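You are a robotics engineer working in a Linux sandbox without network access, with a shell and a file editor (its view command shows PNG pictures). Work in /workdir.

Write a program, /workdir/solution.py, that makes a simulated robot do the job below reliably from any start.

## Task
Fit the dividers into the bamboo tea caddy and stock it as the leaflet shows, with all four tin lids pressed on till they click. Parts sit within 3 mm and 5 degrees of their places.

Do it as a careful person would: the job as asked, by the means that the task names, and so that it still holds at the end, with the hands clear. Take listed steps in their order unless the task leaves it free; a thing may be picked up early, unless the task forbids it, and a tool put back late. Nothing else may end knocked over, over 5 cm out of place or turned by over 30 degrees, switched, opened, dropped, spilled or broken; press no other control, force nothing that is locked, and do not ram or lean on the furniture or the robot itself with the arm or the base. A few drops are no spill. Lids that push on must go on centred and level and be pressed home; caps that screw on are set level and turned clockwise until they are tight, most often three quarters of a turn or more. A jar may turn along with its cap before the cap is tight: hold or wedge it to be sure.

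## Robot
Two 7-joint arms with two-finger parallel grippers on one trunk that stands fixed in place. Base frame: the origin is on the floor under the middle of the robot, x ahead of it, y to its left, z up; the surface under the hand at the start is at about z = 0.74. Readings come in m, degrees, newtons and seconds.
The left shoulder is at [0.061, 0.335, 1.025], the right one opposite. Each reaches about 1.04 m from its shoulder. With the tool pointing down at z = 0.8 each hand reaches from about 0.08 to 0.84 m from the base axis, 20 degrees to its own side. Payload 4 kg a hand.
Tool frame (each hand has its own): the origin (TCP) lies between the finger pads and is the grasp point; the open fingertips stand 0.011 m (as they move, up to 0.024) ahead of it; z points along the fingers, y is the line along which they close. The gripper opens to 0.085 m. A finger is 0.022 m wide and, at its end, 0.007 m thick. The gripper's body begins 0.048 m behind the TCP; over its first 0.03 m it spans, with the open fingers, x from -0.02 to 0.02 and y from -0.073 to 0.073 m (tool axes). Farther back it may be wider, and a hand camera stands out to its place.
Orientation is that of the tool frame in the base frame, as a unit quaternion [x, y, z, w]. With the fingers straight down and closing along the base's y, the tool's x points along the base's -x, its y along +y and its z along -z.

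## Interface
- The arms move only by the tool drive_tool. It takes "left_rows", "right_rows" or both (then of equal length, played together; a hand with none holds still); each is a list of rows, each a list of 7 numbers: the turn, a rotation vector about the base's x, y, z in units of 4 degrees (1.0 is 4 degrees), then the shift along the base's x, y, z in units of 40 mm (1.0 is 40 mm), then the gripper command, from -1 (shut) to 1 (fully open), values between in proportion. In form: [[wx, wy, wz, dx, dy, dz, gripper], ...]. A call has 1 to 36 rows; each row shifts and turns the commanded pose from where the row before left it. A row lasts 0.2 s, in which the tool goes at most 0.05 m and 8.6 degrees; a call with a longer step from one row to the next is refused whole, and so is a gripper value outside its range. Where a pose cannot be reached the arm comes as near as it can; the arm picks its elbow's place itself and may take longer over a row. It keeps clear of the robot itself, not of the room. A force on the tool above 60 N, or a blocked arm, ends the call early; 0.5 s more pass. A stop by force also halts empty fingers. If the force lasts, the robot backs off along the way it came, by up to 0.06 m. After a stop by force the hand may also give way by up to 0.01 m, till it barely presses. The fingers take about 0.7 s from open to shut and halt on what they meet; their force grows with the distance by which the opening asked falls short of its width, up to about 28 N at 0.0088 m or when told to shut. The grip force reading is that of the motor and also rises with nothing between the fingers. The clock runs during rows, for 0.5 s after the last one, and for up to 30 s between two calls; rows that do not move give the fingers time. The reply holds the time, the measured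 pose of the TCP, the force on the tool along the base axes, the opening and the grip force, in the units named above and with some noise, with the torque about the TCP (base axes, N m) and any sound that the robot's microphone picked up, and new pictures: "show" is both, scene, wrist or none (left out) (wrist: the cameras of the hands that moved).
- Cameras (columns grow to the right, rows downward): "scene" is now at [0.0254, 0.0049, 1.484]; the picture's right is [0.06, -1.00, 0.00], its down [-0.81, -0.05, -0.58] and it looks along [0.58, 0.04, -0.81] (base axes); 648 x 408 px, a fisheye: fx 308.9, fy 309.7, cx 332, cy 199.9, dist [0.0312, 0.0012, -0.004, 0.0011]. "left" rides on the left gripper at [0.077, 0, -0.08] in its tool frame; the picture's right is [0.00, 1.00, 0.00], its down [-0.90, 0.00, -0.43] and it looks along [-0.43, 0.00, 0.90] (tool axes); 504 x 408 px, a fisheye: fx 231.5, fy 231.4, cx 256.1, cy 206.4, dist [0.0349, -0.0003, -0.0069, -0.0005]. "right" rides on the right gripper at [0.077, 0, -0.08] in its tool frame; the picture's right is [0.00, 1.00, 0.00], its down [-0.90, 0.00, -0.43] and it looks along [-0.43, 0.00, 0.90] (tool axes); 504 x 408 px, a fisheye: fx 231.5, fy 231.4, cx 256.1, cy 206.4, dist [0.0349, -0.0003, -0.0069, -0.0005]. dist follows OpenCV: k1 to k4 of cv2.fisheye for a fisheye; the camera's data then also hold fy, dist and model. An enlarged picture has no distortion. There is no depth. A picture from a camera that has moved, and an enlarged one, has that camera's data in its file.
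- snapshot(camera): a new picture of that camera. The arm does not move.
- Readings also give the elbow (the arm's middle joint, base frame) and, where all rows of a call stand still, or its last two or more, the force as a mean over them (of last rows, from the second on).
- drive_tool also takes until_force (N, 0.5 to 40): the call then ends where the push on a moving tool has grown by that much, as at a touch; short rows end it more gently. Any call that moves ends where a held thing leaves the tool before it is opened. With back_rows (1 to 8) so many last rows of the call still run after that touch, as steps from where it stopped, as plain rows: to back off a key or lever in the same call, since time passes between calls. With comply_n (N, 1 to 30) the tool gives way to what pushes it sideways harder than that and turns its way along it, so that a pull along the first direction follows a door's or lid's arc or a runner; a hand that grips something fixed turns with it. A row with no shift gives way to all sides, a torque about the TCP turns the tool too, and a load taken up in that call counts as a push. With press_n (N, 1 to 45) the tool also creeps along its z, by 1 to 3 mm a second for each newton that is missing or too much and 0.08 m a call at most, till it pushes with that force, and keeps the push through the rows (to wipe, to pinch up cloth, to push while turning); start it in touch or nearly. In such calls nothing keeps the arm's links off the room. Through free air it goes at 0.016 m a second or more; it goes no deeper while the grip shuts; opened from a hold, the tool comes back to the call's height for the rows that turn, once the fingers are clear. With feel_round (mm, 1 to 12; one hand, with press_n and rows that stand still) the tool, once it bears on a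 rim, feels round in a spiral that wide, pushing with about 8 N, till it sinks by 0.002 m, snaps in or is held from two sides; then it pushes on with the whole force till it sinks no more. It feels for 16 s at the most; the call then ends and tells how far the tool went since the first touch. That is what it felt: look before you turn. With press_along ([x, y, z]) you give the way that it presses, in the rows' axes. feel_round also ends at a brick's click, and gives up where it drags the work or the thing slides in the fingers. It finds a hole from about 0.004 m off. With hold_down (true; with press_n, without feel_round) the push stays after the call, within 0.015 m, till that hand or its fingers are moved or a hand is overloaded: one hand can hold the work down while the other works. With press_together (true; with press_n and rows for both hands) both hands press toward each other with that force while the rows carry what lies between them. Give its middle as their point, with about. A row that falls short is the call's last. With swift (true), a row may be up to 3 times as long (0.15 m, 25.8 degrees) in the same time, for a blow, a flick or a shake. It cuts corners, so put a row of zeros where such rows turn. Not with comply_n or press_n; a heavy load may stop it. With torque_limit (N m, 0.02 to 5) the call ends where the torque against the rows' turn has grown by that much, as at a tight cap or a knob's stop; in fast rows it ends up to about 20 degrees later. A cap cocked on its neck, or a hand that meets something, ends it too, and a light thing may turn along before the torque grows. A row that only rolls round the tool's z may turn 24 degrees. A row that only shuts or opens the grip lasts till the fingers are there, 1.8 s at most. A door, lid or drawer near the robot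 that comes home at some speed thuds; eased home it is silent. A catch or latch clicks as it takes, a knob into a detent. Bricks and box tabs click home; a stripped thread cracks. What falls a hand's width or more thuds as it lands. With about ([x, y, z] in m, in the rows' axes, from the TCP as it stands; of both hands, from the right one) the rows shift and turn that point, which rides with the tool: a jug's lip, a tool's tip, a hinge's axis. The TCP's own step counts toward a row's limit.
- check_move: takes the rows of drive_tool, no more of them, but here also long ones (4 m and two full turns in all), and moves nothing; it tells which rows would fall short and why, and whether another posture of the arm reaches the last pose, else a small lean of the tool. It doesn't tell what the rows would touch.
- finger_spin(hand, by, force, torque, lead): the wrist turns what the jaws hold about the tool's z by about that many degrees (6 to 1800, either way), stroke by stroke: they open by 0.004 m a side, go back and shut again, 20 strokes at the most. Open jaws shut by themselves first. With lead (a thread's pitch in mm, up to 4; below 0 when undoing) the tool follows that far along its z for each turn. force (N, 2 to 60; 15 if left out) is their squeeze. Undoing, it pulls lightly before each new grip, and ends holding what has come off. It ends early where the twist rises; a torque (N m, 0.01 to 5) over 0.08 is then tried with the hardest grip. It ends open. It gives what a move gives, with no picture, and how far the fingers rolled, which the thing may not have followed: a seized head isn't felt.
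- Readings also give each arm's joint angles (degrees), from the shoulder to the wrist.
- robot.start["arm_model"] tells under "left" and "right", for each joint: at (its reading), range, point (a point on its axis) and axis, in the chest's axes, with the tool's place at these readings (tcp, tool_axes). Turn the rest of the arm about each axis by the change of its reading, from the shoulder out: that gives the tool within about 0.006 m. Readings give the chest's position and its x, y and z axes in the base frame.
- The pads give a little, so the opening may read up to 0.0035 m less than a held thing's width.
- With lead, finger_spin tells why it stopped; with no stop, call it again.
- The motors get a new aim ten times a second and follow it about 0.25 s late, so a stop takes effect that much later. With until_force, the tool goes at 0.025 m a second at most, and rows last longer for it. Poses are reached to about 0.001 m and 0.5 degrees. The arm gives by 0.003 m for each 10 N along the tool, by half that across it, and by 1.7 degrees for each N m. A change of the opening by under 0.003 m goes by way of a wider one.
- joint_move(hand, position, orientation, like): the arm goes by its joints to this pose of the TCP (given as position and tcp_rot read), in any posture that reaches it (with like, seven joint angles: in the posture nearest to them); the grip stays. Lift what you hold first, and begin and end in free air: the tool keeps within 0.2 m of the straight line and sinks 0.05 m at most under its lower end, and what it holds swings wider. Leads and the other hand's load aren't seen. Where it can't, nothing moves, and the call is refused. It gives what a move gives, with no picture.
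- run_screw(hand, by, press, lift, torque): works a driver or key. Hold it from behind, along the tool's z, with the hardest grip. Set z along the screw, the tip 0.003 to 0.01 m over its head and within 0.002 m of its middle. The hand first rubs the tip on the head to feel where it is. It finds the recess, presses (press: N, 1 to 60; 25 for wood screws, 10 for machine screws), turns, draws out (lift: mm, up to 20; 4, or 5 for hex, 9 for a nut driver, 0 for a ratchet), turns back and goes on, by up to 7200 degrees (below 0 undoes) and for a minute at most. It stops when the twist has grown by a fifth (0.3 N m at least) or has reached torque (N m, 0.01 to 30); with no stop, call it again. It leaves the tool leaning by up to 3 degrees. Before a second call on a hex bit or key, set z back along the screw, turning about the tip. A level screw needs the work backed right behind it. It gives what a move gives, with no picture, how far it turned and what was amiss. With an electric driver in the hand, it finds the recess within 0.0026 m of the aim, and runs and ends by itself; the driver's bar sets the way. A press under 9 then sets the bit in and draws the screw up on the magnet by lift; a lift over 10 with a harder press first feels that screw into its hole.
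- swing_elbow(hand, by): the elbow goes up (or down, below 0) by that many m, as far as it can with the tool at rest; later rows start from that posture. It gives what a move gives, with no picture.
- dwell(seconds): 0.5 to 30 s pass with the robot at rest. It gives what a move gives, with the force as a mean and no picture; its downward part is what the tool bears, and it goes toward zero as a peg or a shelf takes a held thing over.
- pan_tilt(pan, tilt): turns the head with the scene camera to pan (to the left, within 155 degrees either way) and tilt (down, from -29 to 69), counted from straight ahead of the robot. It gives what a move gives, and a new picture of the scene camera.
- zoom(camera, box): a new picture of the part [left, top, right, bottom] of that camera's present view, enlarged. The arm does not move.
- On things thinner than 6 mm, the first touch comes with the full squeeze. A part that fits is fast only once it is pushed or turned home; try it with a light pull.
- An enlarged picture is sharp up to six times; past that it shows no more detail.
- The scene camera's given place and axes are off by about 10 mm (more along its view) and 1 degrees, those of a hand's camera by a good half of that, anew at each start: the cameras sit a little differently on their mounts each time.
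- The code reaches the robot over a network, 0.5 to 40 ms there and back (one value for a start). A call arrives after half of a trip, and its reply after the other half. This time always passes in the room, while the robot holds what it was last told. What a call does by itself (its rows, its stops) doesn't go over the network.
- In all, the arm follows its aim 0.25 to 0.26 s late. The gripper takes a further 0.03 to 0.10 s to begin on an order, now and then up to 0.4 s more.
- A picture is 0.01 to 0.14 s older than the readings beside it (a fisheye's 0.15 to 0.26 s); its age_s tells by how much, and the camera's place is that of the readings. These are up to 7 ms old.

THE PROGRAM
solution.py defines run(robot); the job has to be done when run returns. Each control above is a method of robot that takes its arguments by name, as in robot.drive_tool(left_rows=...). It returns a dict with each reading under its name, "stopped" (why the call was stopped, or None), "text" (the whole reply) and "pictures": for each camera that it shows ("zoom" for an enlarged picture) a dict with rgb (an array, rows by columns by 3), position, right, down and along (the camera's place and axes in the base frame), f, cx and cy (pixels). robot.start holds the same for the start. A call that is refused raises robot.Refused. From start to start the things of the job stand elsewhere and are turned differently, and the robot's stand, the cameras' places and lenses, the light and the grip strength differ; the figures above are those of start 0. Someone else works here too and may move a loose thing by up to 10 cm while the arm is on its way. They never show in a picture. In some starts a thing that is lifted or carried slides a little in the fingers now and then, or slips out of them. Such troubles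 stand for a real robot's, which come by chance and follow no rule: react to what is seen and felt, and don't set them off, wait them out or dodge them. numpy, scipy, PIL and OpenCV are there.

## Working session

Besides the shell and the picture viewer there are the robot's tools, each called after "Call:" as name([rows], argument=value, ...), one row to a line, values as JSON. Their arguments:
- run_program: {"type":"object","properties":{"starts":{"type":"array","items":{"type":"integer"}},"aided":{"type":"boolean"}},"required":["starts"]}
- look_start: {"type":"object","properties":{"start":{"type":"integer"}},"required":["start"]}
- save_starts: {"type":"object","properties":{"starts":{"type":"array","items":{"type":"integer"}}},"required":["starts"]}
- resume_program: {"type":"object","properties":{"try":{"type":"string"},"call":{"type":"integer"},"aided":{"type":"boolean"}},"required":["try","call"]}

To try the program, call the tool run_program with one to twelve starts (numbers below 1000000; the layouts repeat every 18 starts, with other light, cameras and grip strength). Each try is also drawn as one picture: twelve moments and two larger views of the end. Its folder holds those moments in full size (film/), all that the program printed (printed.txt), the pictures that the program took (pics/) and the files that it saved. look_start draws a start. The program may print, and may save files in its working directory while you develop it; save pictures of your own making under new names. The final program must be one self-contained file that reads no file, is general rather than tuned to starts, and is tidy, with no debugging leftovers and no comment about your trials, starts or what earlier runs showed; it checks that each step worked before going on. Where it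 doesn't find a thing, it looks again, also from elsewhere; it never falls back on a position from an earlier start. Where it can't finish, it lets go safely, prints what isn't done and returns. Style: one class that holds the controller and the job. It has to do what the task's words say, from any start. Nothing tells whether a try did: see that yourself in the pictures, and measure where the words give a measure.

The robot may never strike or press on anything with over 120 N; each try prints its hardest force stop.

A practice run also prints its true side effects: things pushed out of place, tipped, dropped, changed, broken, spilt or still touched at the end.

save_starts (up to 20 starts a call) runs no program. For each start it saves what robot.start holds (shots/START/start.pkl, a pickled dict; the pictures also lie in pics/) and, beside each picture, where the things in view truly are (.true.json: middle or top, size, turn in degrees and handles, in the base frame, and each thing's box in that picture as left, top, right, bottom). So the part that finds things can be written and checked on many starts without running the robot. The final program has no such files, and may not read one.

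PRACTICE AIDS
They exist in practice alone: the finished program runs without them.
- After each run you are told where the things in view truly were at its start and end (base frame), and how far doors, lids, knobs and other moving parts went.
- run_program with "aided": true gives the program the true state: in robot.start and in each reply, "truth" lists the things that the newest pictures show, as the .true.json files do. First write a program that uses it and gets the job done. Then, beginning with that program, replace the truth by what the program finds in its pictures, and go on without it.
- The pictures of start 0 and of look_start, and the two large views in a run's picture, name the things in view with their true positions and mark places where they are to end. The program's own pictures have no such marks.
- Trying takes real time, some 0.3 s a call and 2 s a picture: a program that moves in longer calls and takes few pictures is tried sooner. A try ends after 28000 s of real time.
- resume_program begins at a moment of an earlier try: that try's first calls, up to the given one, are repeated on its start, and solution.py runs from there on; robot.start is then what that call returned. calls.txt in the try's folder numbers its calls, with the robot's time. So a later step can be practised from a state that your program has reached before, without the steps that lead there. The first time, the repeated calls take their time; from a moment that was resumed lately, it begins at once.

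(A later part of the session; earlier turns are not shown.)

Call:
run_program(starts=[16,125,119,112,122,0], aided=true)

```text
start 16: the program ran to its end; ended at 1063 s after 514 calls; force stops 0; side effects: none; picture: runs/023_start16/film.png
truly, at the start (base frame, m): bamboo tea caddy middle [0.59, -0.038, 0.762], turned -93.0 degrees; long divider middle [0.575, 0.388, 0.766], turned 0.0 degrees; short divider middle [0.575, 0.35, 0.766], turned -90.0 degrees; short divider middle [0.575, 0.312, 0.766], turned -90.0 degrees; short divider middle [0.575, 0.274, 0.766], turned -90.0 degrees; black coffee tin middle [0.488, -0.541, 0.771], turned 8.0 degrees; blue sugar tin middle [0.598, -0.462, 0.775], turned 90.0 degrees; orange cocoa tin middle [0.592, -0.379, 0.775], turned 66.0 degrees; pink whitener tin middle [0.726, -0.557, 0.771], turned -160.0 degrees; red tea packet middle [0.807, -0.416, 0.797], turned 166.0 degrees; green tea packet middle [0.688, -0.392, 0.801], turned -180.0 degrees; yellow tea packet middle [0.648, 0.217, 0.801], turned -157.0 degrees; purple tea packet middle [0.68, -0.283, 0.801], turned -90.0 degrees; stirrer pot middle [0.701, 0.444, 0.789], turned 15.0 degrees; tin lid middle [0.551, -0.284, 0.755], turned -165.0 degrees; tin lid middle [0.448, -0.18, 0.752], turned 97.0 degrees
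truly, at the end (base frame, m): bamboo tea caddy middle [0.591, -0.038, 0.762], turned -93.0 degrees; long divider middle [0.593, -0.009, 0.77], turned -93.0 degrees; short divider middle [0.597, 0.06, 0.77], turned -93.0 degrees; short divider middle [0.594, -0.009, 0.77], turned -93.0 degrees; short divider middle [0.59, -0.078, 0.77], turned -93.0 degrees; black coffee tin middle [0.564, 0.096, 0.779], turned 49.0 degrees; blue sugar tin middle [0.56, 0.027, 0.779], turned 118.0 degrees; orange cocoa tin middle [0.556, -0.043, 0.779], turned 138.0 degrees; pink whitener tin middle [0.553, -0.111, 0.779], turned -57.0 degrees; red tea packet middle [0.632, 0.092, 0.805], turned 177.0 degrees; green tea packet middle [0.63, 0.023, 0.805], turned -93.0 degrees; yellow tea packet middle [0.626, -0.044, 0.805], turned 88.0 degrees; purple tea packet middle [0.622, -0.114, 0.805], turned -3.0 degrees; stirrer pot middle [0.584, -0.182, 0.797], turned -95.0 degrees; tin lid middle [0.553, -0.111, 0.816], turned 176.0 degrees; tin lid middle [0.556, -0.043, 0.816], turned 109.0 degrees
Trying again: the pink tin is no longer under the hand.
Trying again: something has been moved.

start 125: the program ran to its end; ended at 1134 s after 531 calls; force stops 0; side effects: none; picture: runs/023_start125/film.png
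truly, at the start (base frame, m): bamboo tea caddy middle [0.699, 0.062, 0.762], turned -88.0 degrees; long divider middle [0.649, 0.518, 0.766], turned 4.0 degrees; short divider middle [0.652, 0.48, 0.766], turned -86.0 degrees; short divider middle [0.655, 0.442, 0.766], turned -86.0 degrees; short divider middle [0.658, 0.404, 0.766], turned -86.0 degrees; black coffee tin middle [0.605, -0.483, 0.771], turned -164.0 degrees; blue sugar tin middle [0.956, -0.231, 0.771], turned -154.0 degrees; orange cocoa tin middle [0.553, -0.04, 0.771], turned -132.0 degrees; pink whitener tin middle [0.552, -0.278, 0.775], turned 10.0 degrees; red tea packet middle [0.777, -0.435, 0.797], turned -62.0 degrees; green tea packet middle [0.663, -0.323, 0.801], turned 28.0 degrees; yellow tea packet middle [0.698, 0.34, 0.801], turned 121.0 degrees; purple tea packet middle [0.777, -0.246, 0.801], turned 81.0 degrees; stirrer pot middle [0.824, 0.017, 0.789], turned -97.0 degrees; tin lid middle [0.551, -0.202, 0.755], turned -90.0 degrees; tin lid middle [0.693, -0.457, 0.752], turned 90.0 degrees
truly, at the end (base frame, m): bamboo tea caddy middle [0.699, 0.063, 0.762], turned -88.0 degrees; long divider middle [0.699, 0.091, 0.77], turned -88.0 degrees; short divider middle [0.697, 0.16, 0.77], turned -88.0 degrees; short divider middle [0.699, 0.091, 0.77], turned -88.0 degrees; short divider middle [0.701, 0.022, 0.77], turned -88.0 degrees; black coffee tin middle [0.662, 0.194, 0.779], turned -103.0 degrees; blue sugar tin middle [0.663, 0.125, 0.779], turned -79.0 degrees; orange cocoa tin middle [0.665, 0.056, 0.779], turned -159.0 degrees; pink whitener tin middle [0.667, -0.012, 0.779], turned 89.0 degrees; red tea packet middle [0.73, 0.194, 0.805], turned 2.0 degrees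; green tea packet middle [0.733, 0.127, 0.805], turned 1.0 degrees; yellow tea packet middle [0.734, 0.058, 0.805], turned 2.0 degrees; purple tea packet middle [0.736, -0.011, 0.805], turned -179.0 degrees; stirrer pot middle [0.704, -0.083, 0.797], turned -141.0 degrees; tin lid middle [0.665, 0.056, 0.816], turned -74.0 degrees; tin lid middle [0.667, -0.012, 0.816], turned 152.0 degrees
Trying again: the orange tin is no longer under the hand.
Trying again: something has been moved.

start 119: the program ran to its end; ended at 1246 s after 602 calls; force stops 0; side effects: none; picture: runs/023_start119/film.png
truly, at the start (base frame, m): bamboo tea caddy middle [0.502, -0.001, 0.762], turned -91.0 degrees; long divider middle [0.446, 0.446, 0.766], turned 0.0 degrees; short divider middle [0.446, 0.408, 0.766], turned -90.0 degrees; short divider middle [0.445, 0.37, 0.766], turned -90.0 degrees; short divider middle [0.445, 0.332, 0.766], turned -90.0 degrees; black coffee tin middle [0.769, -0.36, 0.771], turned 77.0 degrees; blue sugar tin middle [0.343, -0.061, 0.771], turned -46.0 degrees; orange cocoa tin middle [0.437, -0.281, 0.775], turned -113.0 degrees; pink whitener tin middle [0.674, -0.527, 0.771], turned -47.0 degrees; red tea packet middle [0.43, -0.396, 0.801], turned -7.0 degrees; green tea packet middle [0.515, -0.387, 0.801], turned 161.0 degrees; yellow tea packet middle [0.326, 0.363, 0.801], turned -105.0 degrees; purple tea packet middle [0.557, -0.238, 0.801], turned 50.0 degrees; stirrer pot middle [0.625, 0.145, 0.789], turned 83.0 degrees; tin lid middle [0.347, -0.313, 0.755], turned 102.0 degrees; tin lid middle [0.358, -0.237, 0.755], turned -90.0 degrees
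truly, at the end (base frame, m): bamboo tea caddy middle [0.503, -0.002, 0.762], turned -91.0 degrees; long divider middle [0.504, 0.027, 0.77], turned -91.0 degrees; short divider middle [0.506, 0.096, 0.77], turned -91.0 degrees; short divider middle [0.504, 0.027, 0.77], turned -91.0 degrees; short divider middle [0.502, -0.042, 0.77], turned -91.0 degrees; black coffee tin middle [0.472, 0.131, 0.779], turned 27.0 degrees; blue sugar tin middle [0.469, 0.063, 0.779], turned -18.0 degrees; orange cocoa tin middle [0.468, -0.008, 0.779], turned -39.0 degrees; pink whitener tin middle [0.467, -0.075, 0.779], turned 42.0 degrees; red tea packet middle [0.541, 0.13, 0.805], turned 88.0 degrees; green tea packet middle [0.54, 0.061, 0.805], turned -92.0 degrees; yellow tea packet middle [0.537, -0.008, 0.805], turned -92.0 degrees; purple tea packet middle [0.536, -0.078, 0.805], turned -91.0 degrees; stirrer pot middle [0.5, -0.146, 0.797], turned 6.0 degrees; tin lid middle [0.467, -0.075, 0.816], turned 115.0 degrees; tin lid middle [0.468, -0.008, 0.816], turned -77.0 degrees
Trying again: the purple packet slipped out of the fingers.

start 112: the program ran to its end; ended at 1124 s after 545 calls; force stops 0; side effects: none; picture: runs/023_start112/film.png
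truly, at the start (base frame, m): bamboo tea caddy middle [0.647, 0.073, 0.762], turned -92.0 degrees; long divider middle [0.601, 0.518, 0.766], turned 7.0 degrees; short divider middle [0.606, 0.48, 0.766], turned -83.0 degrees; short divider middle [0.611, 0.442, 0.766], turned -83.0 degrees; short divider middle [0.615, 0.404, 0.766], turned -83.0 degrees; black coffee tin middle [0.577, -0.349, 0.775], turned -91.0 degrees; blue sugar tin middle [0.579, -0.183, 0.775], turned -91.0 degrees; orange cocoa tin middle [0.631, -0.274, 0.775], turned -79.0 degrees; pink whitener tin middle [0.499, -0.07, 0.771], turned 2.0 degrees; red tea packet middle [0.939, -0.294, 0.797], turned 70.0 degrees; green tea packet middle [0.603, -0.445, 0.797], turned 2.0 degrees; yellow tea packet middle [0.666, 0.36, 0.801], turned -159.0 degrees; purple tea packet middle [0.788, -0.491, 0.797], turned -123.0 degrees; stirrer pot middle [0.776, 0.155, 0.789], turned -125.0 degrees; tin lid middle [0.501, -0.464, 0.752], turned -82.0 degrees; tin lid middle [0.485, -0.218, 0.755], turned 25.0 degrees
truly, at the end (base frame, m): bamboo tea caddy middle [0.648, 0.073, 0.762], turned -92.0 degrees; long divider middle [0.649, 0.101, 0.77], turned -92.0 degrees; short divider middle [0.652, 0.17, 0.77], turned -92.0 degrees; short divider middle [0.65, 0.101, 0.77], turned -92.0 degrees; short divider middle [0.647, 0.033, 0.77], turned -92.0 degrees; black coffee tin middle [0.618, 0.205, 0.779], turned -3.0 degrees; blue sugar tin middle [0.616, 0.137, 0.779], turned -122.0 degrees; orange cocoa tin middle [0.612, 0.068, 0.779], turned -6.0 degrees; pink whitener tin middle [0.61, 0.0, 0.779], turned 45.0 degrees; red tea packet middle [0.688, 0.204, 0.805], turned 87.0 degrees;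 green tea packet middle [0.685, 0.134, 0.805], turned 178.0 degrees; yellow tea packet middle [0.682, 0.067, 0.805], turned 88.0 degrees; purple tea packet middle [0.679, -0.003, 0.805], turned -2.0 degrees; stirrer pot middle [0.642, -0.072, 0.797], turned 158.0 degrees; tin lid middle [0.61, 0.0, 0.816], turned -25.0 degrees; tin lid middle [0.612, 0.068, 0.816], turned 53.0 degrees

start 122: the program ran to its end; ended at 1087 s after 533 calls; force stops 0; side effects: none; picture: runs/023_start122/film.png
truly, at the start (base frame, m): bamboo tea caddy middle [0.526, 0.119, 0.762], turned -176.0 degrees; long divider middle [0.521, 0.557, 0.766], turned 5.0 degrees; short divider middle [0.524, 0.519, 0.766], turned -85.0 degrees; short divider middle [0.528, 0.481, 0.766], turned -85.0 degrees; short divider middle [0.531, 0.443, 0.766], turned -85.0 degrees; black coffee tin middle [0.72, -0.189, 0.771], turned -35.0 degrees; blue sugar tin middle [0.666, -0.423, 0.771], turned -3.0 degrees; orange cocoa tin middle [0.522, -0.041, 0.771], turned 56.0 degrees; pink whitener tin middle [0.456, -0.412, 0.771], turned -165.0 degrees; red tea packet middle [0.581, -0.177, 0.801], turned -176.0 degrees; green tea packet middle [0.498, -0.195, 0.801], turned -100.0 degrees; yellow tea packet middle [0.498, 0.259, 0.797], turned 1.0 degrees; purple tea packet middle [0.67, -0.057, 0.797], turned -84.0 degrees; stirrer pot middle [0.525, 0.397, 0.793], turned 120.0 degrees; tin lid middle [0.436, -0.304, 0.755], turned 179.0 degrees; tin lid middle [0.403, -0.022, 0.752], turned 73.0 degrees
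truly, at the end (base frame, m): bamboo tea caddy middle [0.526, 0.119, 0.762], turned -176.0 degrees; long divider middle [0.555, 0.12, 0.77], turned 4.0 degrees; short divider middle [0.623, 0.125, 0.77], turned -176.0 degrees; short divider middle [0.554, 0.121, 0.77], turned 4.0 degrees; short divider middle [0.486, 0.115, 0.77], turned -176.0 degrees; black coffee tin middle [0.655, 0.162, 0.779], turned -31.0 degrees; blue sugar tin middle [0.586, 0.158, 0.779], turned 31.0 degrees; orange cocoa tin middle [0.519, 0.154, 0.779], turned 106.0 degrees; pink whitener tin middle [0.449, 0.148, 0.779], turned -131.0 degrees; red tea packet middle [0.66, 0.093, 0.805], turned -176.0 degrees; green tea packet middle [0.591, 0.088, 0.805], turned -86.0 degrees; yellow tea packet middle [0.523, 0.084, 0.805], turned 4.0 degrees; purple tea packet middle [0.453, 0.08, 0.805], turned -86.0 degrees; stirrer pot middle [0.381, 0.11, 0.797], turned 47.0 degrees; tin lid middle [0.519, 0.154, 0.816], turned -132.0 degrees; tin lid middle [0.655, 0.162, 0.816], turned 108.0 degrees

start 0: the program ran to its end; ended at 1207 s after 572 calls; force stops 0; side effects: none; picture: runs/023_start0/film.png
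truly, at the start (base frame, m): bamboo tea caddy middle [0.618, 0.154, 0.762], turned -91.0 degrees; long divider middle [0.585, 0.583, 0.766], turned -2.0 degrees; short divider middle [0.584, 0.545, 0.766], turned -92.0 degrees; short divider middle [0.583, 0.507, 0.766], turned -92.0 degrees; short divider middle [0.582, 0.469, 0.766], turned -92.0 degrees; black coffee tin middle [0.479, -0.345, 0.771], turned -95.0 degrees; blue sugar tin middle [0.674, -0.366, 0.771], turned 121.0 degrees; orange cocoa tin middle [0.557, -0.135, 0.775], turned 39.0 degrees; pink whitener tin middle [0.432, 0.024, 0.771], turned -126.0 degrees; red tea packet middle [0.81, -0.117, 0.797], turned 1.0 degrees; green tea packet middle [0.68, -0.257, 0.801], turned -90.0 degrees; yellow tea packet middle [0.552, 0.683, 0.797], turned -14.0 degrees; purple tea packet middle [0.652, -0.177, 0.801], turned -85.0 degrees; stirrer pot middle [0.694, 0.512, 0.793], turned -76.0 degrees; tin lid middle [0.797, -0.276, 0.752], turned -25.0 degrees; tin lid middle [0.563, -0.37, 0.752], turned -179.0 degrees
truly, at the end (base frame, m): bamboo tea caddy middle [0.62, 0.154, 0.762], turned -92.0 degrees; long divider middle [0.621, 0.183, 0.77], turned -92.0 degrees; short divider middle [0.623, 0.252, 0.77], turned -91.0 degrees; short divider middle [0.619, 0.114, 0.77], turned -92.0 degrees; short divider middle [0.621, 0.183, 0.77], turned -92.0 degrees; black coffee tin middle [0.589, 0.287, 0.779], turned -82.0 degrees; blue sugar tin middle [0.588, 0.219, 0.779], turned 149.0 degrees; orange cocoa tin middle [0.585, 0.15, 0.779], turned 8.0 degrees; pink whitener tin middle [0.583, 0.082, 0.779], turned -158.0 degrees; red tea packet middle [0.658, 0.286, 0.805], turned -92.0 degrees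; green tea packet middle [0.656, 0.217, 0.805], turned -92.0 degrees; yellow tea packet middle [0.654, 0.147, 0.805], turned 179.0 degrees; purple tea packet middle [0.653, 0.08, 0.805], turned -2.0 degrees; stirrer pot middle [0.616, 0.009, 0.797], turned 178.0 degrees; tin lid middle [0.583, 0.082, 0.816], turned 17.0 degrees; tin lid middle [0.585, 0.15, 0.816], turned -136.0 degrees
Trying again: the left hand fell short.
Trying again: the right hand fell short.
```

```bash
cd /workdir; for s in 16 125 119 112 122 0; do echo "######## $s"; grep -E '!!|LOST|FOUND|Error|via|meeting|reach|FINAL|^END|SLID|ASIDE' runs/023_start$s/dev.txt | cut -c1-260; done
```

```text
######## 16
  !! Trying again: the pink tin is no longer under the hand.
  !! Trying again: something has been moved.
    held [0.5 -0.5 0.6 | 0.0 -3.3 -0.1] TRUE-err [117.6 275.  143.4] yaw 0.0 tilt 0 caddy TRUE-err [ 2.2  0.6 -2.1] yaw 1.1 tilt 0 SLID
    held [1.7 -0.2 2.5 | 0.0 -0.1 -0.1] TRUE-err [0.7 0.4 1.5] yaw 0.0 tilt 0 caddy TRUE-err [ 1.4 -0.2 -0.2] yaw 0.0 tilt 0 SLID
    held [2.4 -0.6 3.3 | -0.0 0.4 -0.0] TRUE-err [ 1.5 -0.4  1.1] yaw 0.0 tilt 0 caddy TRUE-err [ 1.7  0.3 -0.7] yaw 0.0 tilt 0 SLID
    held [2.1 -0.8 3.1 | 0.0 -0.6 -0.1] TRUE-err [ 1.3 -0.5  1.1] yaw 0.0 tilt 1 caddy TRUE-err [ 1.6  0.1 -0.2] yaw -0.1 tilt 0 SLID
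    held [1.3 -0.7 6.2 | 0.0 1.5 0.1] TRUE-err [-1.3 -1.8  3.1] yaw 0.0 tilt 0 caddy TRUE-err [-1.8  0.9 -0.8] yaw 0.9 tilt 0 SLID
  FINAL bla[-0.4  0.5] blu[-0.3  0.1] ora[ 0.8 -0.2] pin[-0.1  0.4] red[ 0.  -0.4] gre[0.  1.3] yel[-1.8  0.8] pur[-0.7  0.4] sti[-1.3  0.5]
END t=1063.3 real 892 cpu 99
######## 125
  !! Trying again: the orange tin is no longer under the hand.
  !! Trying again: something has been moved.
    held [2.3 -0.1 3.1 | -0.0 0.1 -0.0] TRUE-err [113.3 326.7 141.9] yaw 0.0 tilt 0 caddy TRUE-err [ 0.4  0.5 -1.6] yaw -0.5 tilt 0 SLID
  pick stirrer pot left cost 2.3 room 0.02 from [  0.818   0.018   0.806 -15.     30.      0.   ] (0.0) to [  0.508  -0.033   0.805 -88.494  30.      0.   ] (0.0) ASIDE
    held [1.6 -0.3 2.8 | 0.0 1.4 0.2] TRUE-err [ 0.5 -0.1  1.1] yaw 0.0 tilt 1 caddy TRUE-err [ 2.  -0.8 -1.6] yaw -0.9 tilt 0 SLID
  FINAL bla[-0.2  2.1] blu[-0.2  0.7] ora[-0.2  0.3] pin[-1.2 -0.1] red[2.2 1.1] gre[0.2 1.7] yel[0.2 0.3] pur[ 0.2 -0.1] sti[ 0.6 -0.1]
END t=1134.0 real 969 cpu 102
######## 119
    held [-2.6 -0.4 1.9 | -0.6 0.9 0.2] TRUE-err [0.1 1.9 1.2] yaw -0.8 tilt 0 caddy TRUE-err [-0.8  0.5 -0.3] yaw -0.8 tilt 0 SLID
    held [-0.8 0.4 -0.9 | 0.0 3.2 0.1] TRUE-err [-1.1  1.5 -1.5] yaw 0.0 tilt 1 caddy TRUE-err [-0.4 -0.3 -0.4] yaw -0.9 tilt 0 SLID
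    held [-2.8 -0.6 -0.8 | 0.1 1.0 -0.3] TRUE-err [-1.3 -0.6 -0.2] yaw 0.1 tilt 3 caddy TRUE-err [0.1 0.7 0.9] yaw -0.6 tilt 0 SLID
  !! Trying again: the purple packet slipped out of the fingers.
  LOST at [558.0 -235.9 884.7 | 49.2 -0.0 -0.1]
  LOST truth [('purple tea packet', [0.619, -0.161, 0.775], -90.0, 96)]
  FOUND True purple packet/0 [619.6 -163.4 748.8 | 66.3 6.2 -2.7] TRUE-err [0.6 0.9 1. ] yaw -23.7 tilt 96 [453, 455, 457, 459, 461] cpu 10
  FOUND True purple packet/0 [618.7 -162.9 749.0 | 66.4 6.2 -2.0] TRUE-err [0.  1.2 1.2] yaw -23.6 tilt 96 [464, 466, 468, 470, 472] cpu 10
  via right cost 2.3 lean 10 to [  0.535  -0.075   0.857 -91.568  10.      0.   ]
    meeting 0.6899277689392195 0 [  0.5    0.     0.96  70.72  29.49 -11.51]
    held [1.7 -0.1 2.7 | 0.0 1.9 0.3] TRUE-err [-0.2 -2.6  3.4] yaw 0.0 tilt 0 caddy TRUE-err [ 1.4  0.9 -0.8] yaw -0.9 tilt 0 SLID
  FINAL bla[-0.4  1.2] blu[-1.4 -0.6] ora[ 0.6 -0.4] pin[-1.4 -0.2] red[-0.6  1.2] gre[-0.6  1.4] yel[ 0.4 -0.4] pur[ 0.4 -0.2] sti[-1.5 -0.5]
  FINAL bla[-0.4  1.2] blu[-1.4 -0.6] ora[ 0.6 -0.4] pin[-1.4 -0.2] red[-0.6  1.2] gre[-0.6  1.4] yel[-0.6 -0.4] pur[ 0.4 -0.2] sti[-1.5 -0.5]
  FINAL bla[-0.4  1.2] blu[-1.4 -0.6] ora[ 0.6 -0.4] pin[-1.4 -0.2] red[-0.6  1.2] gre[-0.6  1.4] yel[-0.6 -0.4] pur[ 0.4 -0.2] sti[-1.5 -0.5]
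END t=1246.4 real 1069 cpu 124
######## 112
    held [-2.0 0.4 -1.7 | 0.0 3.3 -0.2] TRUE-err [-0.6  0.7  0.2] yaw -0.0 tilt 4 caddy TRUE-err [-0.   1.2 -1.1] yaw -0.2 tilt 0 SLID
    held [-2.0 0.5 -1.8 | -0.1 2.8 -0.0] TRUE-err [-0.4  0.5 -0.2] yaw -0.2 tilt 0 caddy TRUE-err [-0.2  0.6 -0.5] yaw -0.2 tilt 0 SLID
    held [1.7 0.3 -3.1 | 0.0 -0.6 -0.0] TRUE-err [132.7 356.1 137.1] yaw 0.0 tilt 0 caddy TRUE-err [-0.6  0.5 -1.1] yaw -0.0 tilt 0 SLID
    held [1.5 0.3 -4.3 | 0.0 0.5 0.1] TRUE-err [130.5 355.6  79. ] yaw 0.0 tilt 0 caddy TRUE-err [-0.2  0.4 -0.7] yaw -0.0 tilt 0 SLID
    held [2.3 -1.0 2.1 | 0.0 -0.6 -0.0] TRUE-err [ 0.5  0.  -0.1] yaw 0.0 tilt 0 caddy TRUE-err [ 0.3  0.1 -0.4] yaw 0.0 tilt 0 SLID
    held [-0.6 -0.2 -6.0 | 0.1 -0.3 0.1] TRUE-err [-0.7 -0.1  0.3] yaw 0.7 tilt 1 caddy TRUE-err [ 0.4 -0.2 -0.4] yaw 0.1 tilt 0 SLID
    held [-0.9 -0.1 -6.6 | 0.2 -0.4 -0.1] TRUE-err [-0.6 -0.  -1.1] yaw 0.7 tilt 1 caddy TRUE-err [ 0.2 -0.3 -0.3] yaw 0.1 tilt 0 SLID
    held [-0.7 -0.4 -2.9 | 0.2 0.3 0.3] TRUE-err [ 0.6 -0.6 -0.9] yaw 0.0 tilt 1 caddy TRUE-err [ 0.6 -0.1 -0.8] yaw 0.0 tilt 0 SLID
  FINAL bla[ 1.1 -0.1] blu[0.2 0.3] ora[ 0.3 -1.3] pin[-0.7 -0.9] red[-0.3  0.9] gre[0.7 0.3] yel[-1.2 -0.3] pur[-0.1 -0.9] sti[-0.4 -0.9]
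  FINAL bla[ 1.1 -0.1] blu[0.2 0.3] ora[ 0.3 -1.3] pin[-0.7 -0.9] red[-0.3  0.9] gre[0.7 0.3] yel[-1.2 -0.3] pur[-0.1 -0.9] sti[-0.4 -0.9]
END t=1123.9 real 972 cpu 102
######## 122
  pick stirrer pot left cost 0.1 room 0.02 from [ 0.524  0.397  0.809 60.     0.     0.   ] (0.0) to [  0.436  -0.148   0.804 -55.754   0.      0.   ] (0.0) ASIDE
    held [2.4 -0.3 3.3 | 0.0 -0.3 0.0] TRUE-err [ 0.2 -0.8  2.2] yaw 0.0 tilt 0 caddy TRUE-err [ 0.3 -1.1  0.1] yaw 0.2 tilt 0 SLID
  FINAL bla[0.3 0.6] blu[ 0.4 -0.2] ora[-1.5 -0.9] pin[-0.2  0.2] red[0.1 0.8] gre[0.3 1. ] yel[-0.6  0.2] pur[ 0.5 -0.7] sti[-0.2 -1.1]
END t=1087.0 real 923 cpu 98
######## 0
  pick yellow packet left cost 0.4 room 0.02 from [ 0.548  0.681  0.85  76.39   0.     0.   ] (0.0) to [ 0.424  0.216  0.846 -1.532  0.     0.   ] (0.0) ASIDE
    held [2.3 -0.4 -14.9 | 0.3 -0.0 0.8] TRUE-err [-1.3 -0.6  0.8] yaw 0.2 tilt 0 caddy TRUE-err [-0.   0.4 -0.4] yaw -0.1 tilt 0 SLID
    held [2.2 -0.2 -14.9 | 0.4 0.0 1.0] TRUE-err [-1.  -0.4  0.6] yaw 0.2 tilt 0 caddy TRUE-err [-0.5  0.4  0. ] yaw -0.0 tilt 0 SLID
    held [1.6 -0.5 2.9 | -0.0 -2.5 0.1] TRUE-err [-0.  -1.2  0.3] yaw 0.0 tilt 0 caddy TRUE-err [ 0.2  0.4 -1.5] yaw 0.3 tilt 0 SLID
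     #396 t=803.9 drive_tool {} ([0.7634, 0.0635, 0.9721], [-0.4, 0.2, 0.0], 0.0553)  {'left hand out of reach, approached as far as the arm can': 'row 10 (row 10: joint 7 at its end (1 is at the shoulder); short by 0.018 m and 4.0 degrees)'}
  !! Trying again: the left hand fell short.
    held [-3.8 -0.3 -1.3 | 0.3 2.1 0.3] TRUE-err [-2.2 -0.4  0.3] yaw 1.0 tilt 1 caddy TRUE-err [ 0.3  0.4 -1.7] yaw 0.3 tilt 0 SLID
     #420 t=874.7 drive_tool {} ([0.3903, 0.1841, 1.0104], [-0.2, 0.6, 0.2], 0.0293)  {'right hand out of reach, approached as far as the arm can': 'row 26 (row 26: the arm would meet the other arm; short by 0.017 m and 1.0 degrees)'}
  !! Trying again: the right hand fell short.
    held [-2.4 -0.2 -4.1 | 0.1 1.3 0.2] TRUE-err [-2.7 -0.7  0.7] yaw 0.6 tilt 1 caddy TRUE-err [ 0.3  0.4 -1.7] yaw 0.3 tilt 0 SLID
    held [-3.8 -0.2 -4.4 | 0.1 2.1 0.2] TRUE-err [-3.1 -0.8  0.4] yaw 0.8 tilt 2 caddy TRUE-err [ 0.3  0.4 -1.7] yaw 0.3 tilt 0 SLID
    held [0.9 -0.6 -4.7 | 0.5 -0.6 0.4] TRUE-err [-0.5  0.6 -0.1] yaw 1.0 tilt 0 caddy TRUE-err [ 0.2  0.4 -0.8] yaw 1.0 tilt 0 SLID
    held [0.5 -0.7 -5.0 | 0.8 -0.3 0.3] TRUE-err [-1.2  0.  -0.3] yaw 1.3 tilt 0 caddy TRUE-err [ 0.4  0.4 -0.5] yaw 0.9 tilt 0 SLID
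    held [2.4 -0.7 3.4 | 0.0 -0.1 0.3] TRUE-err [-0.7 -0.9  2.1] yaw 0.0 tilt 0 caddy TRUE-err [-2.1  0.3 -0.2] yaw 0.9 tilt 0 SLID
  FINAL bla[ 0.2 -1.1] blu[-0.8  0.3] ora[-0.8 -0.3] pin[-1.8  0. ] red[-1.2 -1.1] gre[-1.2 -0.7] yel[-0.2 -0.3] pur[-2.2  1.1] sti[-0.4  1.1]
END t=1207.2 real 1017 cpu 100
```

View /workdir/runs/023_start119/film.png

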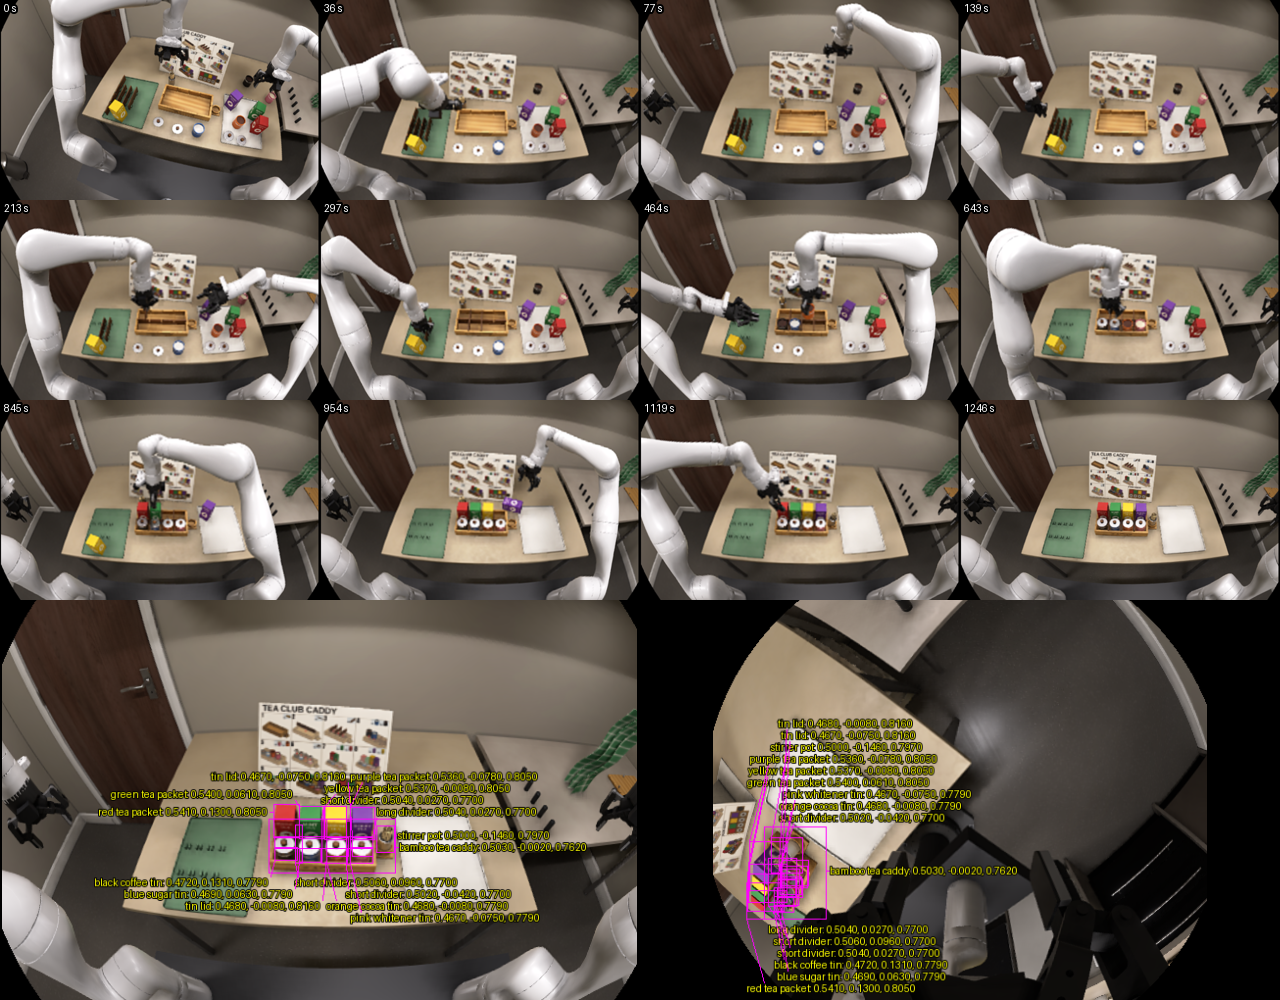

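```bash
cd /workdir; awk '/^== yellow/,/^== purple/' runs/023_start0/dev.txt | grep -v "fit \|search" | cut -c1-250 | head -70; echo; awk '/^== review/,0' runs/023_start119/dev.txt | grep -v "fit \|search\|look" | cut -c1-200; awk '/^== review/,0' runs/023_start112/dev.txt | grep -v "fit \|search\|look" | cut -c1-200
```

```text
== yellow packet #487 t=1025.7 real 904 cpu 97
  pick yellow packet left cost 0.1 room 0.02 from [ 0.425  0.216  0.847 -1.322  0.     0.   ] (0.0) to [  0.655   0.148   0.853 -91.534   0.      0.   ] (0.1) 
    look #491 left land [-0.6 -0.6 0.3 | 0.0 -0.4 -0.1] j [ 20  19   3 111  -1  49 -15]
    look #493 left land [-0.3 0.3 -0.3 | 0.0 -0.4 -0.1] j [ 19  22   3 113  -1  45 -15]
    closed {'left': ([0.1, 0.7, 1.4], 0.0555, [19, 26, 2, 116, -2, 38, -15])}
  picked 0.0555 16.6 [0.1, 0.7, 1.4]
    look #500 left land [-0.3 0.7 -0.6 | 0.3 0.0 -0.2] j [ 12  48 -14  44  10  88  70]
    look #501 right land [-0.4 -0.1 0.2 | -0.3 -0.2 0.1] j [ 36  31 -49  96  64  65 -99]
    held [0.7 -0.5 -0.5 | -0.3 -0.4 0.5] TRUE-err [-1.5  0.1 -0. ] yaw 0.5 tilt 0 caddy TRUE-err [-0.2  0.2 -1.1] yaw 0.7 tilt 0 
    look #503 left land [0.2 0.2 -0.2 | 0.4 -0.1 -0.3] j [ 11  51 -14  54  11  77  68]
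    look #504 right land [-0.3 -0.1 0.1 | -0.3 -0.2 0.1] j [ 36  31 -49  96  64  65 -99]
    held [0.4 -0.5 -0.8 | -0.4 -0.2 0.4] TRUE-err [-0.7  0.2 -0.1] yaw -0.0 tilt 1 caddy TRUE-err [-0.6  0.6 -0.2] yaw 0.8 tilt 0 
     #507 t=1068.4 drive_tool {'until_force': 4} ([0.6551, 0.1477, 0.8571], [-0.1, -0.7, 0.1], 0.0555) stopped in row 9 (left hand): touch 
    settle 0 [-0.4 -0.5  0.9]
    look #511 left land [-0.1 -0.4 0.4 | 0.2 -0.3 -0.3] j [ 11  50 -14  55  11  76  68]
== purple packet #511 t=1073.4 real 935 cpu 98

== review #536 t=1095.4 real 987 cpu 122
  pick yellow packet right cost 0.0 room 0.02 from [ 0.538 -0.01   0.855 87.375  0.     0.   ] (0.0) to [ 0.538 -0.01   0.855 87.375  0.     0.   ] (0.0) 
    closed {'right': ([0.0, -0.3, 2.8], 0.0553, [14, 54, -42, 71, 36, 69, 30])}
  picked 0.0553 23.9 [0.0, -0.3, 2.8]
     #559 t=1153.6 drive_tool {'until_force': 3} ([0.5382, -0.0086, 0.8568], [0.4, -0.3, 1.0], 0.0553) stopped in row 5 (right hand): touch 
     #561 t=1156.6 drive_tool {'until_force': 3} ([0.5373, -0.0075, 0.8568], [-0.5, 0.2, 0.0], 0.0553) stopped in row 6 (right hand): touch 
    settle 2 [0.3 0.3 1.5]
  FINAL bla[-0.4  1.2] blu[-1.4 -0.6] ora[ 0.6 -0.4] pin[-1.4 -0.2] red[-0.6  1.2] gre[-0.6  1.4] yel[ 0.4 -0.4] pur[ 0.4 -0.2] sti[-1.5 -0.5]
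== review #566 t=1167.8 real 1026 cpu 123
  pick yellow packet left cost 0.0 room 0.02 from [  0.537  -0.011   0.855 -91.986   0.      0.   ] (0.0) to [  0.537  -0.011   0.855 -91.986   0.      0.   ] (0.0) 
    closed {'left': ([-0.6, -0.5, 0.2], 0.0556, [20, 51, -31, 70, 26, 66, 39])}
  picked 0.0556 24.4 [-0.6, -0.5, 0.2]
     #584 t=1204.2 drive_tool {'until_force': 3} ([0.5368, -0.0087, 0.8604], [0.3, 1.1, 1.3], 0.055) stopped in row 3 (left hand): touch 
    settle 1 [ 0.4 -0.3  6. ]
  FINAL bla[-0.4  1.2] blu[-1.4 -0.6] ora[ 0.6 -0.4] pin[-1.4 -0.2] red[-0.6  1.2] gre[-0.6  1.4] yel[-0.6 -0.4] pur[ 0.4 -0.2] sti[-1.5 -0.5]
== review #589 t=1215.1 real 1052 cpu 124
  FINAL bla[-0.4  1.2] blu[-1.4 -0.6] ora[ 0.6 -0.4] pin[-1.4 -0.2] red[-0.6  1.2] gre[-0.6  1.4] yel[-0.6 -0.4] pur[ 0.4 -0.2] sti[-1.5 -0.5]
END t=1246.4 real 1069 cpu 124
== review #504 t=1026.1 real 921 cpu 101
  pick purple packet right cost 1.2 room 0.02 from [ 0.681 -0.006  0.856 87.115 10.     0.   ] (0.5) to [ 0.681 -0.006  0.856 87.115 10.     0.   ] (0.5) 
    closed {'right': ([0.5, 0.2, 0.5], 0.0554, [14, 65, -36, 39, 24, 76, 54])}
  picked 0.0554 15.6 [0.5, 0.2, 0.5]
     #527 t=1083.0 drive_tool {'until_force': 3} ([0.68, -0.005, 0.8577], [0.6, -0.3, 0.6], 0.0554) stopped in row 6 (right hand): touch 
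    settle 1 [-0.4  0.   1.7]
  FINAL bla[ 1.1 -0.1] blu[0.2 0.3] ora[ 0.3 -1.3] pin[-0.7 -0.9] red[-0.3  0.9] gre[0.7 0.3] yel[-1.2 -0.3] pur[-0.1 -0.9] sti[-0.4 -0.9]
== review #532 t=1094.3 real 955 cpu 102
  FINAL bla[ 1.1 -0.1] blu[0.2 0.3] ora[ 0.3 -1.3] pin[-0.7 -0.9] red[-0.3  0.9] gre[0.7 0.3] yel[-1.2 -0.3] pur[-0.1 -0.9] sti[-0.4 -0.9]
END t=1123.9 real 972 cpu 102
```

```bash
cd /workdir; grep -n "" runs/023_start0/dev.txt | grep -v "fit \|search" | awk -F: '1' | grep -B14 -A40 "joint 7 at" | cut -c1-230; grep -h "misfit" runs/023_start119/dev.txt | tail -27 | cut -c1-150;  grep -h "misfit" runs/023_start112/dev.txt | tail -18 | cut -c1-150
```

```text
529:    look #373 right land [-0.4 0.6 0.8 | -0.4 -0.2 -0.1] j [ 33  50 -10  66   9  54   0]
530:    look #374 left land [-0.9 -0.1 0.6 | -0.0 -0.2 -0.3] j [-66  49 -51 109 -28  45 117]
538:    held [0.4 -0.6 0.2 | 0.0 0.0 -0.1] TRUE-err [-0.3 -1.4 -1.9] yaw 0.0 tilt 1 caddy TRUE-err [ 0.2  0.3 -1. ] yaw 0.2 tilt 0 
539:     #377 t=763.7 drive_tool {'until_force': 4} ([0.5801, 0.0779, 0.8401], [0.1, -0.1, 0.2], 0.018) stopped in row 11 (right hand): touch 
540:     #378 t=766.4 drive_tool {'until_force': 22} ([0.5811, 0.0786, 0.8389], [-5.7, -4.9, 18.6], 0.018)  {'heard': 'snap'}
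541:     #380 t=770.4 drive_tool {'until_force': 3} ([0.58, 0.0786, 0.839], [-0.5, 0.0, -0.2], 0.018) stopped in row 5 (right hand): touch 
542:    settle 1 [-0.5  0.3 -1.4]
543:    look #384 right land [-0.7 0.1 0.6 | -0.3 -0.1 0.1] j [ 33  48 -10  61   8  62   0]
547:== red packet #384 t=775.2 real 760 cpu 95
548:  pick red packet left cost 5.2 room 0.02 from [ 0.803 -0.117  0.849  1.119 40.     0.   ] (0.9) to [  0.659   0.293   0.856 -91.738  40.      0.   ] (0.3) 
549:    look #389 left land [-0.4 1.0 -0.1 | 0.2 -0.1 -0.3] j [  34   71  -31   27 -118  -61  122]
553:    look #391 left land [-0.6 0.7 -0.1 | 0.2 -0.1 -0.3] j [  34   72  -31   28 -116  -59  119]
555:    closed {'left': ([-0.1, -0.7, -0.9], 0.0553, [33, 74, -30, 31, -115, -56, 115])}
556:  picked 0.0553 15.9 [-0.1, -0.7, -0.9]
557:     #396 t=803.9 drive_tool {} ([0.7634, 0.0635, 0.9721], [-0.4, 0.2, 0.0], 0.0553)  {'left hand out of reach, approached as far as the arm can': 'row 10 (row 10: joint 7 at its end (1 is at the shoulder); short by 0.018 m an
558:  !! Trying again: the left hand fell short.
559:    look #399 left land [-1.0 0.1 -1.0 | 0.0 -0.1 -0.0] j [ 31  76 -88  22 -64 -79 125]
564:    held [-2.2 -0.2 -1.3 | 0.2 1.2 0.2] TRUE-err [-2.1 -0.9  0.6] yaw 0.9 tilt 0 caddy TRUE-err [ 0.3  0.4 -1.7] yaw 0.3 tilt 0 
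565:    look #401 left land [-0.2 -0.6 -1.0 | -0.0 -0.0 0.2] j [ 29  81 -85  28 -63 -75 118]
570:    held [-3.8 -0.3 -1.3 | 0.3 2.1 0.3] TRUE-err [-2.2 -0.4  0.3] yaw 1.0 tilt 1 caddy TRUE-err [ 0.3  0.4 -1.7] yaw 0.3 tilt 0 SLID
571:     #404 t=817.9 drive_tool {'until_force': 4} ([0.8008, -0.1167, 0.8515], [0.2, 0.1, 0.9], 0.0553) stopped in row 11 (left hand): touch 
572:  pick red packet left cost 6.3 room 0.02 from [ 0.802 -0.118  0.851  1.941 40.     0.   ] (1.9) to [ 0.659  0.278  0.856 88.262 40.     0.   ] (0.4) 
573:    look #412 left land [0.0 0.6 0.1 | 0.1 -0.2 0.3] j [ 37  71 -18  24  49  60 -56]
577:    look #414 left land [0.3 0.3 0.0 | -0.1 -0.2 0.1] j [ 36  72 -17  26  49  58 -57]
579:    closed {'left': ([0.1, 1.1, 1.4], 0.0552, [36, 73, -16, 29, 50, 54, -60])}
580:  picked 0.0552 16.8 [0.1, 1.1, 1.4]
581:     #420 t=874.7 drive_tool {} ([0.3903, 0.1841, 1.0104], [-0.2, 0.6, 0.2], 0.0293)  {'right hand out of reach, approached as far as the arm can': 'row 26 (row 26: the arm would meet the other arm; short by 0.017 m and 1.0 de
582:  !! Trying again: the right hand fell short.
583:    look #426 left land [-0.1 0.5 -0.4 | 0.1 -0.1 0.0] j [ 36  67 -19  22  48  65 -51]
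588:    held [-2.4 -0.2 -4.1 | 0.1 1.3 0.2] TRUE-err [-2.7 -0.7  0.7] yaw 0.6 tilt 1 caddy TRUE-err [ 0.3  0.4 -1.7] yaw 0.3 tilt 0 SLID
589:    look #428 left land [0.3 0.8 0.3 | 0.2 -0.0 0.2] j [ 36  70 -18  28  52  57 -59]
594:    held [-3.8 -0.2 -4.4 | 0.1 2.1 0.2] TRUE-err [-3.1 -0.8  0.4] yaw 0.8 tilt 2 caddy TRUE-err [ 0.3  0.4 -1.7] yaw 0.3 tilt 0 SLID
595:     #431 t=902.6 drive_tool {'until_force': 4} ([0.8038, -0.117, 0.8559], [0.7, -0.8, 0.4], 0.0552) stopped in row 10 (left hand): touch 
596:  pick red packet left cost 8.3 room 0.02 from [ 0.805 -0.117  0.851  1.849 40.     0.   ] (2.9) to [  0.659   0.293   0.856 -91.738  40.      0.   ] (1.3) 
597:    look #437 left land [0.6 0.7 0.0 | -0.1 -0.2 -0.0] j [ 37  71 -17  23  48  60 -55]
601:    look #439 left land [0.3 0.2 -0.1 | 0.0 -0.2 0.1] j [ 37  73 -17  23  48  59 -56]
603:    closed {'left': ([0.0, 0.1, 0.8], 0.0551, [37, 74, -15, 26, 49, 55, -59])}
604:  picked 0.0551 16.6 [0.0, 0.1, 0.8]
605:    look #446 left land [-0.4 -0.1 0.9 | 0.2 -0.3 0.1] j [-38  71 -84  54  32  86  75]
606:    look #447 right land [-0.1 0.5 0.1 | -0.2 -0.3 -0.3] j [ -93  -55 -137   45   -2   72  -64]
613:    held [0.9 -0.6 -4.7 | 0.5 -0.6 0.4] TRUE-err [-0.5  0.6 -0.1] yaw 1.0 tilt 0 caddy TRUE-err [ 0.2  0.4 -0.8] yaw 1.0 tilt 0 SLID
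614:    look #449 left land [-0.3 -0.6 0.5 | -0.2 -0.4 0.2] j [-39  75 -82  59  35  80  76]
615:    look #450 right land [-0.1 0.4 0.1 | -0.2 -0.3 -0.3] j [ -93  -55 -137   45   -2   72  -64]
622:    held [0.5 -0.7 -5.0 | 0.8 -0.3 0.3] TRUE-err [-1.2  0.  -0.3] yaw 1.3 tilt 0 caddy TRUE-err [ 0.4  0.4 -0.5] yaw 0.9 tilt 0 SLID
623:     #453 t=954.6 drive_tool {'until_force': 4} ([0.6587, 0.2945, 0.8627], [0.1, 0.0, 0.5], 0.0551) stopped in row 10 (left hand): touch 
624:     #455 t=957.3 drive_tool {'until_force': 3} ([0.6591, 0.2942, 0.8627], [-0.2, 0.6, -0.3], 0.0551) stopped in row 5 (left hand): touch 
625:    settle 1 [0.7 0.3 0.3]
626:    look #459 left land [-0.6 0.3 0.4 | -0.1 -0.1 -0.1] j [-39  75 -81  58  34  80  77]
630:== green packet #459 t=962.0 real 868 cpu 97
631:  pick green packet right cost 4.5 room 0.02 from [ 0.682 -0.264  0.853 90.258 40.     0.   ] (0.3) to [ 0.656  0.209  0.857 88.971 40.     0.   ] (0.3) 
632:    look #467 right land [0.2 0.4 -0.3 | -0.3 -0.3 0.1] j [-30  63 -48  56   2  73  92]
637:    look #469 right land [0.9 -0.3 -0.3 | -0.2 -0.3 0.2] j [-30  65 -48  57   2  71  93]
639:    closed {'right': ([-0.3, 0.0, 0.2], 0.0552, [-30, 67, -47, 59, 2, 68, 94])}
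640:  picked 0.0552 16.0 [-0.3, 0.0, 0.2]
641:    look #476 right land [0.1 -0.4 -0.4 | -0.0 -0.2 0.2] j [ 21  65 -40  31   3  64  56]
  misfit yellow packet 2.3 [1.9 1.3 0.0 | 179.2 0.0 0.0] TRUE-err [-1.  -2.1  0.2] yaw -0.6 tilt 0
  misfit purple packet 1.1 [1.1 -0.1 0.0 | 0.3 0.0 0.0] TRUE-err [-1.6 -0.2  0.2] yaw -0.6 tilt 0
  misfit black tin 0.3 [-0.3 -0.0 0.0 | 134.1 0.0 0.0] TRUE-err [ 0.3  1.3 -0.3] yaw 0.0 tilt 0
  misfit blue tin 1.6 [-0.9 -1.3 0.0 | 59.8 0.0 0.0] TRUE-err [-0.2  1.  -0.3] yaw 0.0 tilt 0
  misfit orange tin 1.4 [1.0 -0.9 0.0 | 44.9 0.0 0.0] TRUE-err [-1.1  1.1 -0.3] yaw 0.0 tilt 0
  misfit pink tin 0.9 [-0.8 0.4 0.0 | 45.1 0.0 0.0] TRUE-err [-1.   0.9 -0.3] yaw 0.0 tilt 0
  misfit stirrer pot 0.0 [0.9 0.8 0.0 | 0.1 0.0 0.0] TRUE-err [-1.5 -1.4 -0.3] yaw 0.0 tilt 0
  misfit yellow packet 0.2 [0.1 -0.1 0.0 | -179.6 0.0 0.0] TRUE-err [0.6 0.7 0.7] yaw -0.1 tilt 0
  misfit red packet 0.9 [-0.7 0.5 0.0 | 179.9 0.0 0.0] TRUE-err [0.9 0.4 0.2] yaw 0.0 tilt 0
  misfit green packet 1.4 [-0.1 1.4 0.0 | 179.6 0.0 0.0] TRUE-err [ 0.5 -0.2  0.2] yaw -0.3 tilt 0
  misfit yellow packet 3.2 [3.2 0.4 0.0 | 179.9 0.0 0.0] TRUE-err [ 0.1 -2.5  0.2] yaw -1.0 tilt 0
  misfit purple packet 1.3 [1.3 -0.4 0.0 | 0.2 0.0 0.0] TRUE-err [-1.8 -0.5  0.2] yaw -0.7 tilt 0
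  misfit black tin 0.3 [-0.2 -0.1 0.0 | 134.1 0.0 0.0] TRUE-err [ 0.3  1.2 -0.3] yaw 0.0 tilt 0
  misfit blue tin 1.7 [-0.9 -1.4 0.0 | 59.8 0.0 0.0] TRUE-err [-0.2  0.9 -0.3] yaw 0.0 tilt 0
  misfit orange tin 1.4 [1.1 -0.9 0.0 | 44.9 0.0 0.0] TRUE-err [-1.1  1.  -0.3] yaw 0.0 tilt 0
  misfit pink tin 0.9 [-0.8 0.4 0.0 | 45.1 0.0 0.0] TRUE-err [-1.   0.9 -0.3] yaw 0.0 tilt 0
  misfit stirrer pot 0.0 [1.2 0.9 0.0 | 0.1 0.0 0.0] TRUE-err [-1.4 -1.8 -0.3] yaw 0.0 tilt 0
  misfit yellow packet 0.8 [0.4 -0.7 0.0 | -0.6 0.0 0.0] TRUE-err [-0.8 -0.1 -0.2] yaw -0.4 tilt 0
  misfit red packet 1.3 [-1.1 0.7 0.0 | -180.0 0.0 0.0] TRUE-err [ 1.   0.7 -0. ] yaw 0.1 tilt 0
  misfit green packet 1.0 [-0.5 0.8 0.0 | 179.5 0.0 0.0] TRUE-err [-0.1  0.1 -0. ] yaw -0.4 tilt 0
  misfit yellow packet 1.2 [1.2 -0.0 0.0 | -0.6 0.0 0.0] TRUE-err [-0.4 -1.4 -0. ] yaw -0.5 tilt 0
  misfit purple packet 1.5 [1.5 -0.1 0.0 | 0.3 0.0 0.0] TRUE-err [-1.7 -0.7 -0. ] yaw -0.6 tilt 0
  misfit black tin 0.1 [-0.0 -0.0 0.0 | 134.1 0.0 0.0] TRUE-err [ 0.3  1.  -0.5] yaw 0.0 tilt 0
  misfit blue tin 1.5 [-0.8 -1.3 0.0 | 59.8 0.0 0.0] TRUE-err [-0.3  0.8 -0.5] yaw 0.0 tilt 0
  misfit orange tin 1.3 [1.0 -0.9 0.0 | 44.9 0.0 0.0] TRUE-err [-1.2  1.1 -0.5] yaw 0.0 tilt 0
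  misfit pink tin 1.1 [-0.9 0.6 0.0 | 45.1 0.0 0.0] TRUE-err [-1.   1.  -0.5] yaw 0.0 tilt 0
  misfit stirrer pot 0.0 [1.2 1.2 0.0 | 0.1 0.0 0.0] TRUE-err [-1.3 -1.8 -0.5] yaw 0.0 tilt 0
  misfit green packet 0.7 [0.3 0.7 0.0 | -179.9 0.0 0.0] TRUE-err [ 0.   1.  -0.3] yaw 0.1 tilt 0
  misfit yellow packet 0.9 [-0.4 -0.8 0.0 | 0.0 0.0 0.0] TRUE-err [-0.9 -0.2 -0.3] yaw 0.0 tilt 0
  misfit purple packet 2.1 [1.4 1.6 0.0 | 179.1 0.0 0.0] TRUE-err [-1.   0.  -0.3] yaw 0.1 tilt 0
  misfit black tin 0.2 [0.2 -0.0 0.0 | 74.9 0.0 0.0] TRUE-err [-0.2  1.6 -0.8] yaw 0.0 tilt 0
  misfit blue tin 0.5 [-0.5 0.2 0.0 | 74.9 0.0 0.0] TRUE-err [-0.3  1.3 -0.8] yaw 0.0 tilt 0
  misfit orange tin 1.0 [0.4 -0.9 0.0 | 134.6 0.0 0.0] TRUE-err [ 0.1  0.4 -0.8] yaw 0.0 tilt 0
  misfit pink tin 1.0 [-0.3 -0.9 0.0 | 119.7 0.0 0.0] TRUE-err [-0.4  0.2 -0.8] yaw 0.0 tilt 0
  misfit stirrer pot 0.0 [2.0 0.1 0.0 | -0.1 0.0 0.0] TRUE-err [ 0.6 -1.8 -0.8] yaw 0.0 tilt 0
  misfit purple packet 0.3 [-0.0 -0.3 0.0 | -179.9 0.0 0.0] TRUE-err [ 0.9  0.1 -0.2] yaw 0.2 tilt 0
  misfit red packet 0.7 [-0.6 0.4 0.0 | 89.9 0.0 0.0] TRUE-err [-0.8  0.8 -0.5] yaw 0.8 tilt 0
  misfit green packet 1.3 [-0.7 1.0 0.0 | -179.9 0.0 0.0] TRUE-err [ 0.4  2.  -0.5] yaw 0.1 tilt 0
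  misfit yellow packet 1.3 [-1.0 -0.8 0.0 | -0.2 0.0 0.0] TRUE-err [-0.9  0.3 -0.5] yaw -0.2 tilt 0
  misfit purple packet 0.8 [0.5 -0.7 0.0 | 179.8 0.0 0.0] TRUE-err [-0.3 -0.1 -0.5] yaw -0.3 tilt 0
  misfit black tin 0.1 [0.0 -0.1 0.0 | 74.9 0.0 0.0] TRUE-err [-0.2  1.6 -1. ] yaw 0.0 tilt 0
  misfit blue tin 0.7 [-0.6 0.3 0.0 | 74.9 0.0 0.0] TRUE-err [-0.3  1.3 -1. ] yaw 0.0 tilt 0
  misfit orange tin 0.8 [0.1 -0.7 0.0 | 134.6 0.0 0.0] TRUE-err [ 0.2  0.6 -1. ] yaw 0.0 tilt 0
  misfit pink tin 1.0 [-0.6 -0.8 0.0 | 119.7 0.0 0.0] TRUE-err [-0.4  0.4 -1. ] yaw 0.0 tilt 0
  misfit stirrer pot 0.0 [2.3 0.1 0.0 | -0.1 0.0 0.0] TRUE-err [ 0.5 -2.2 -1. ] yaw 0.0 tilt 0
```

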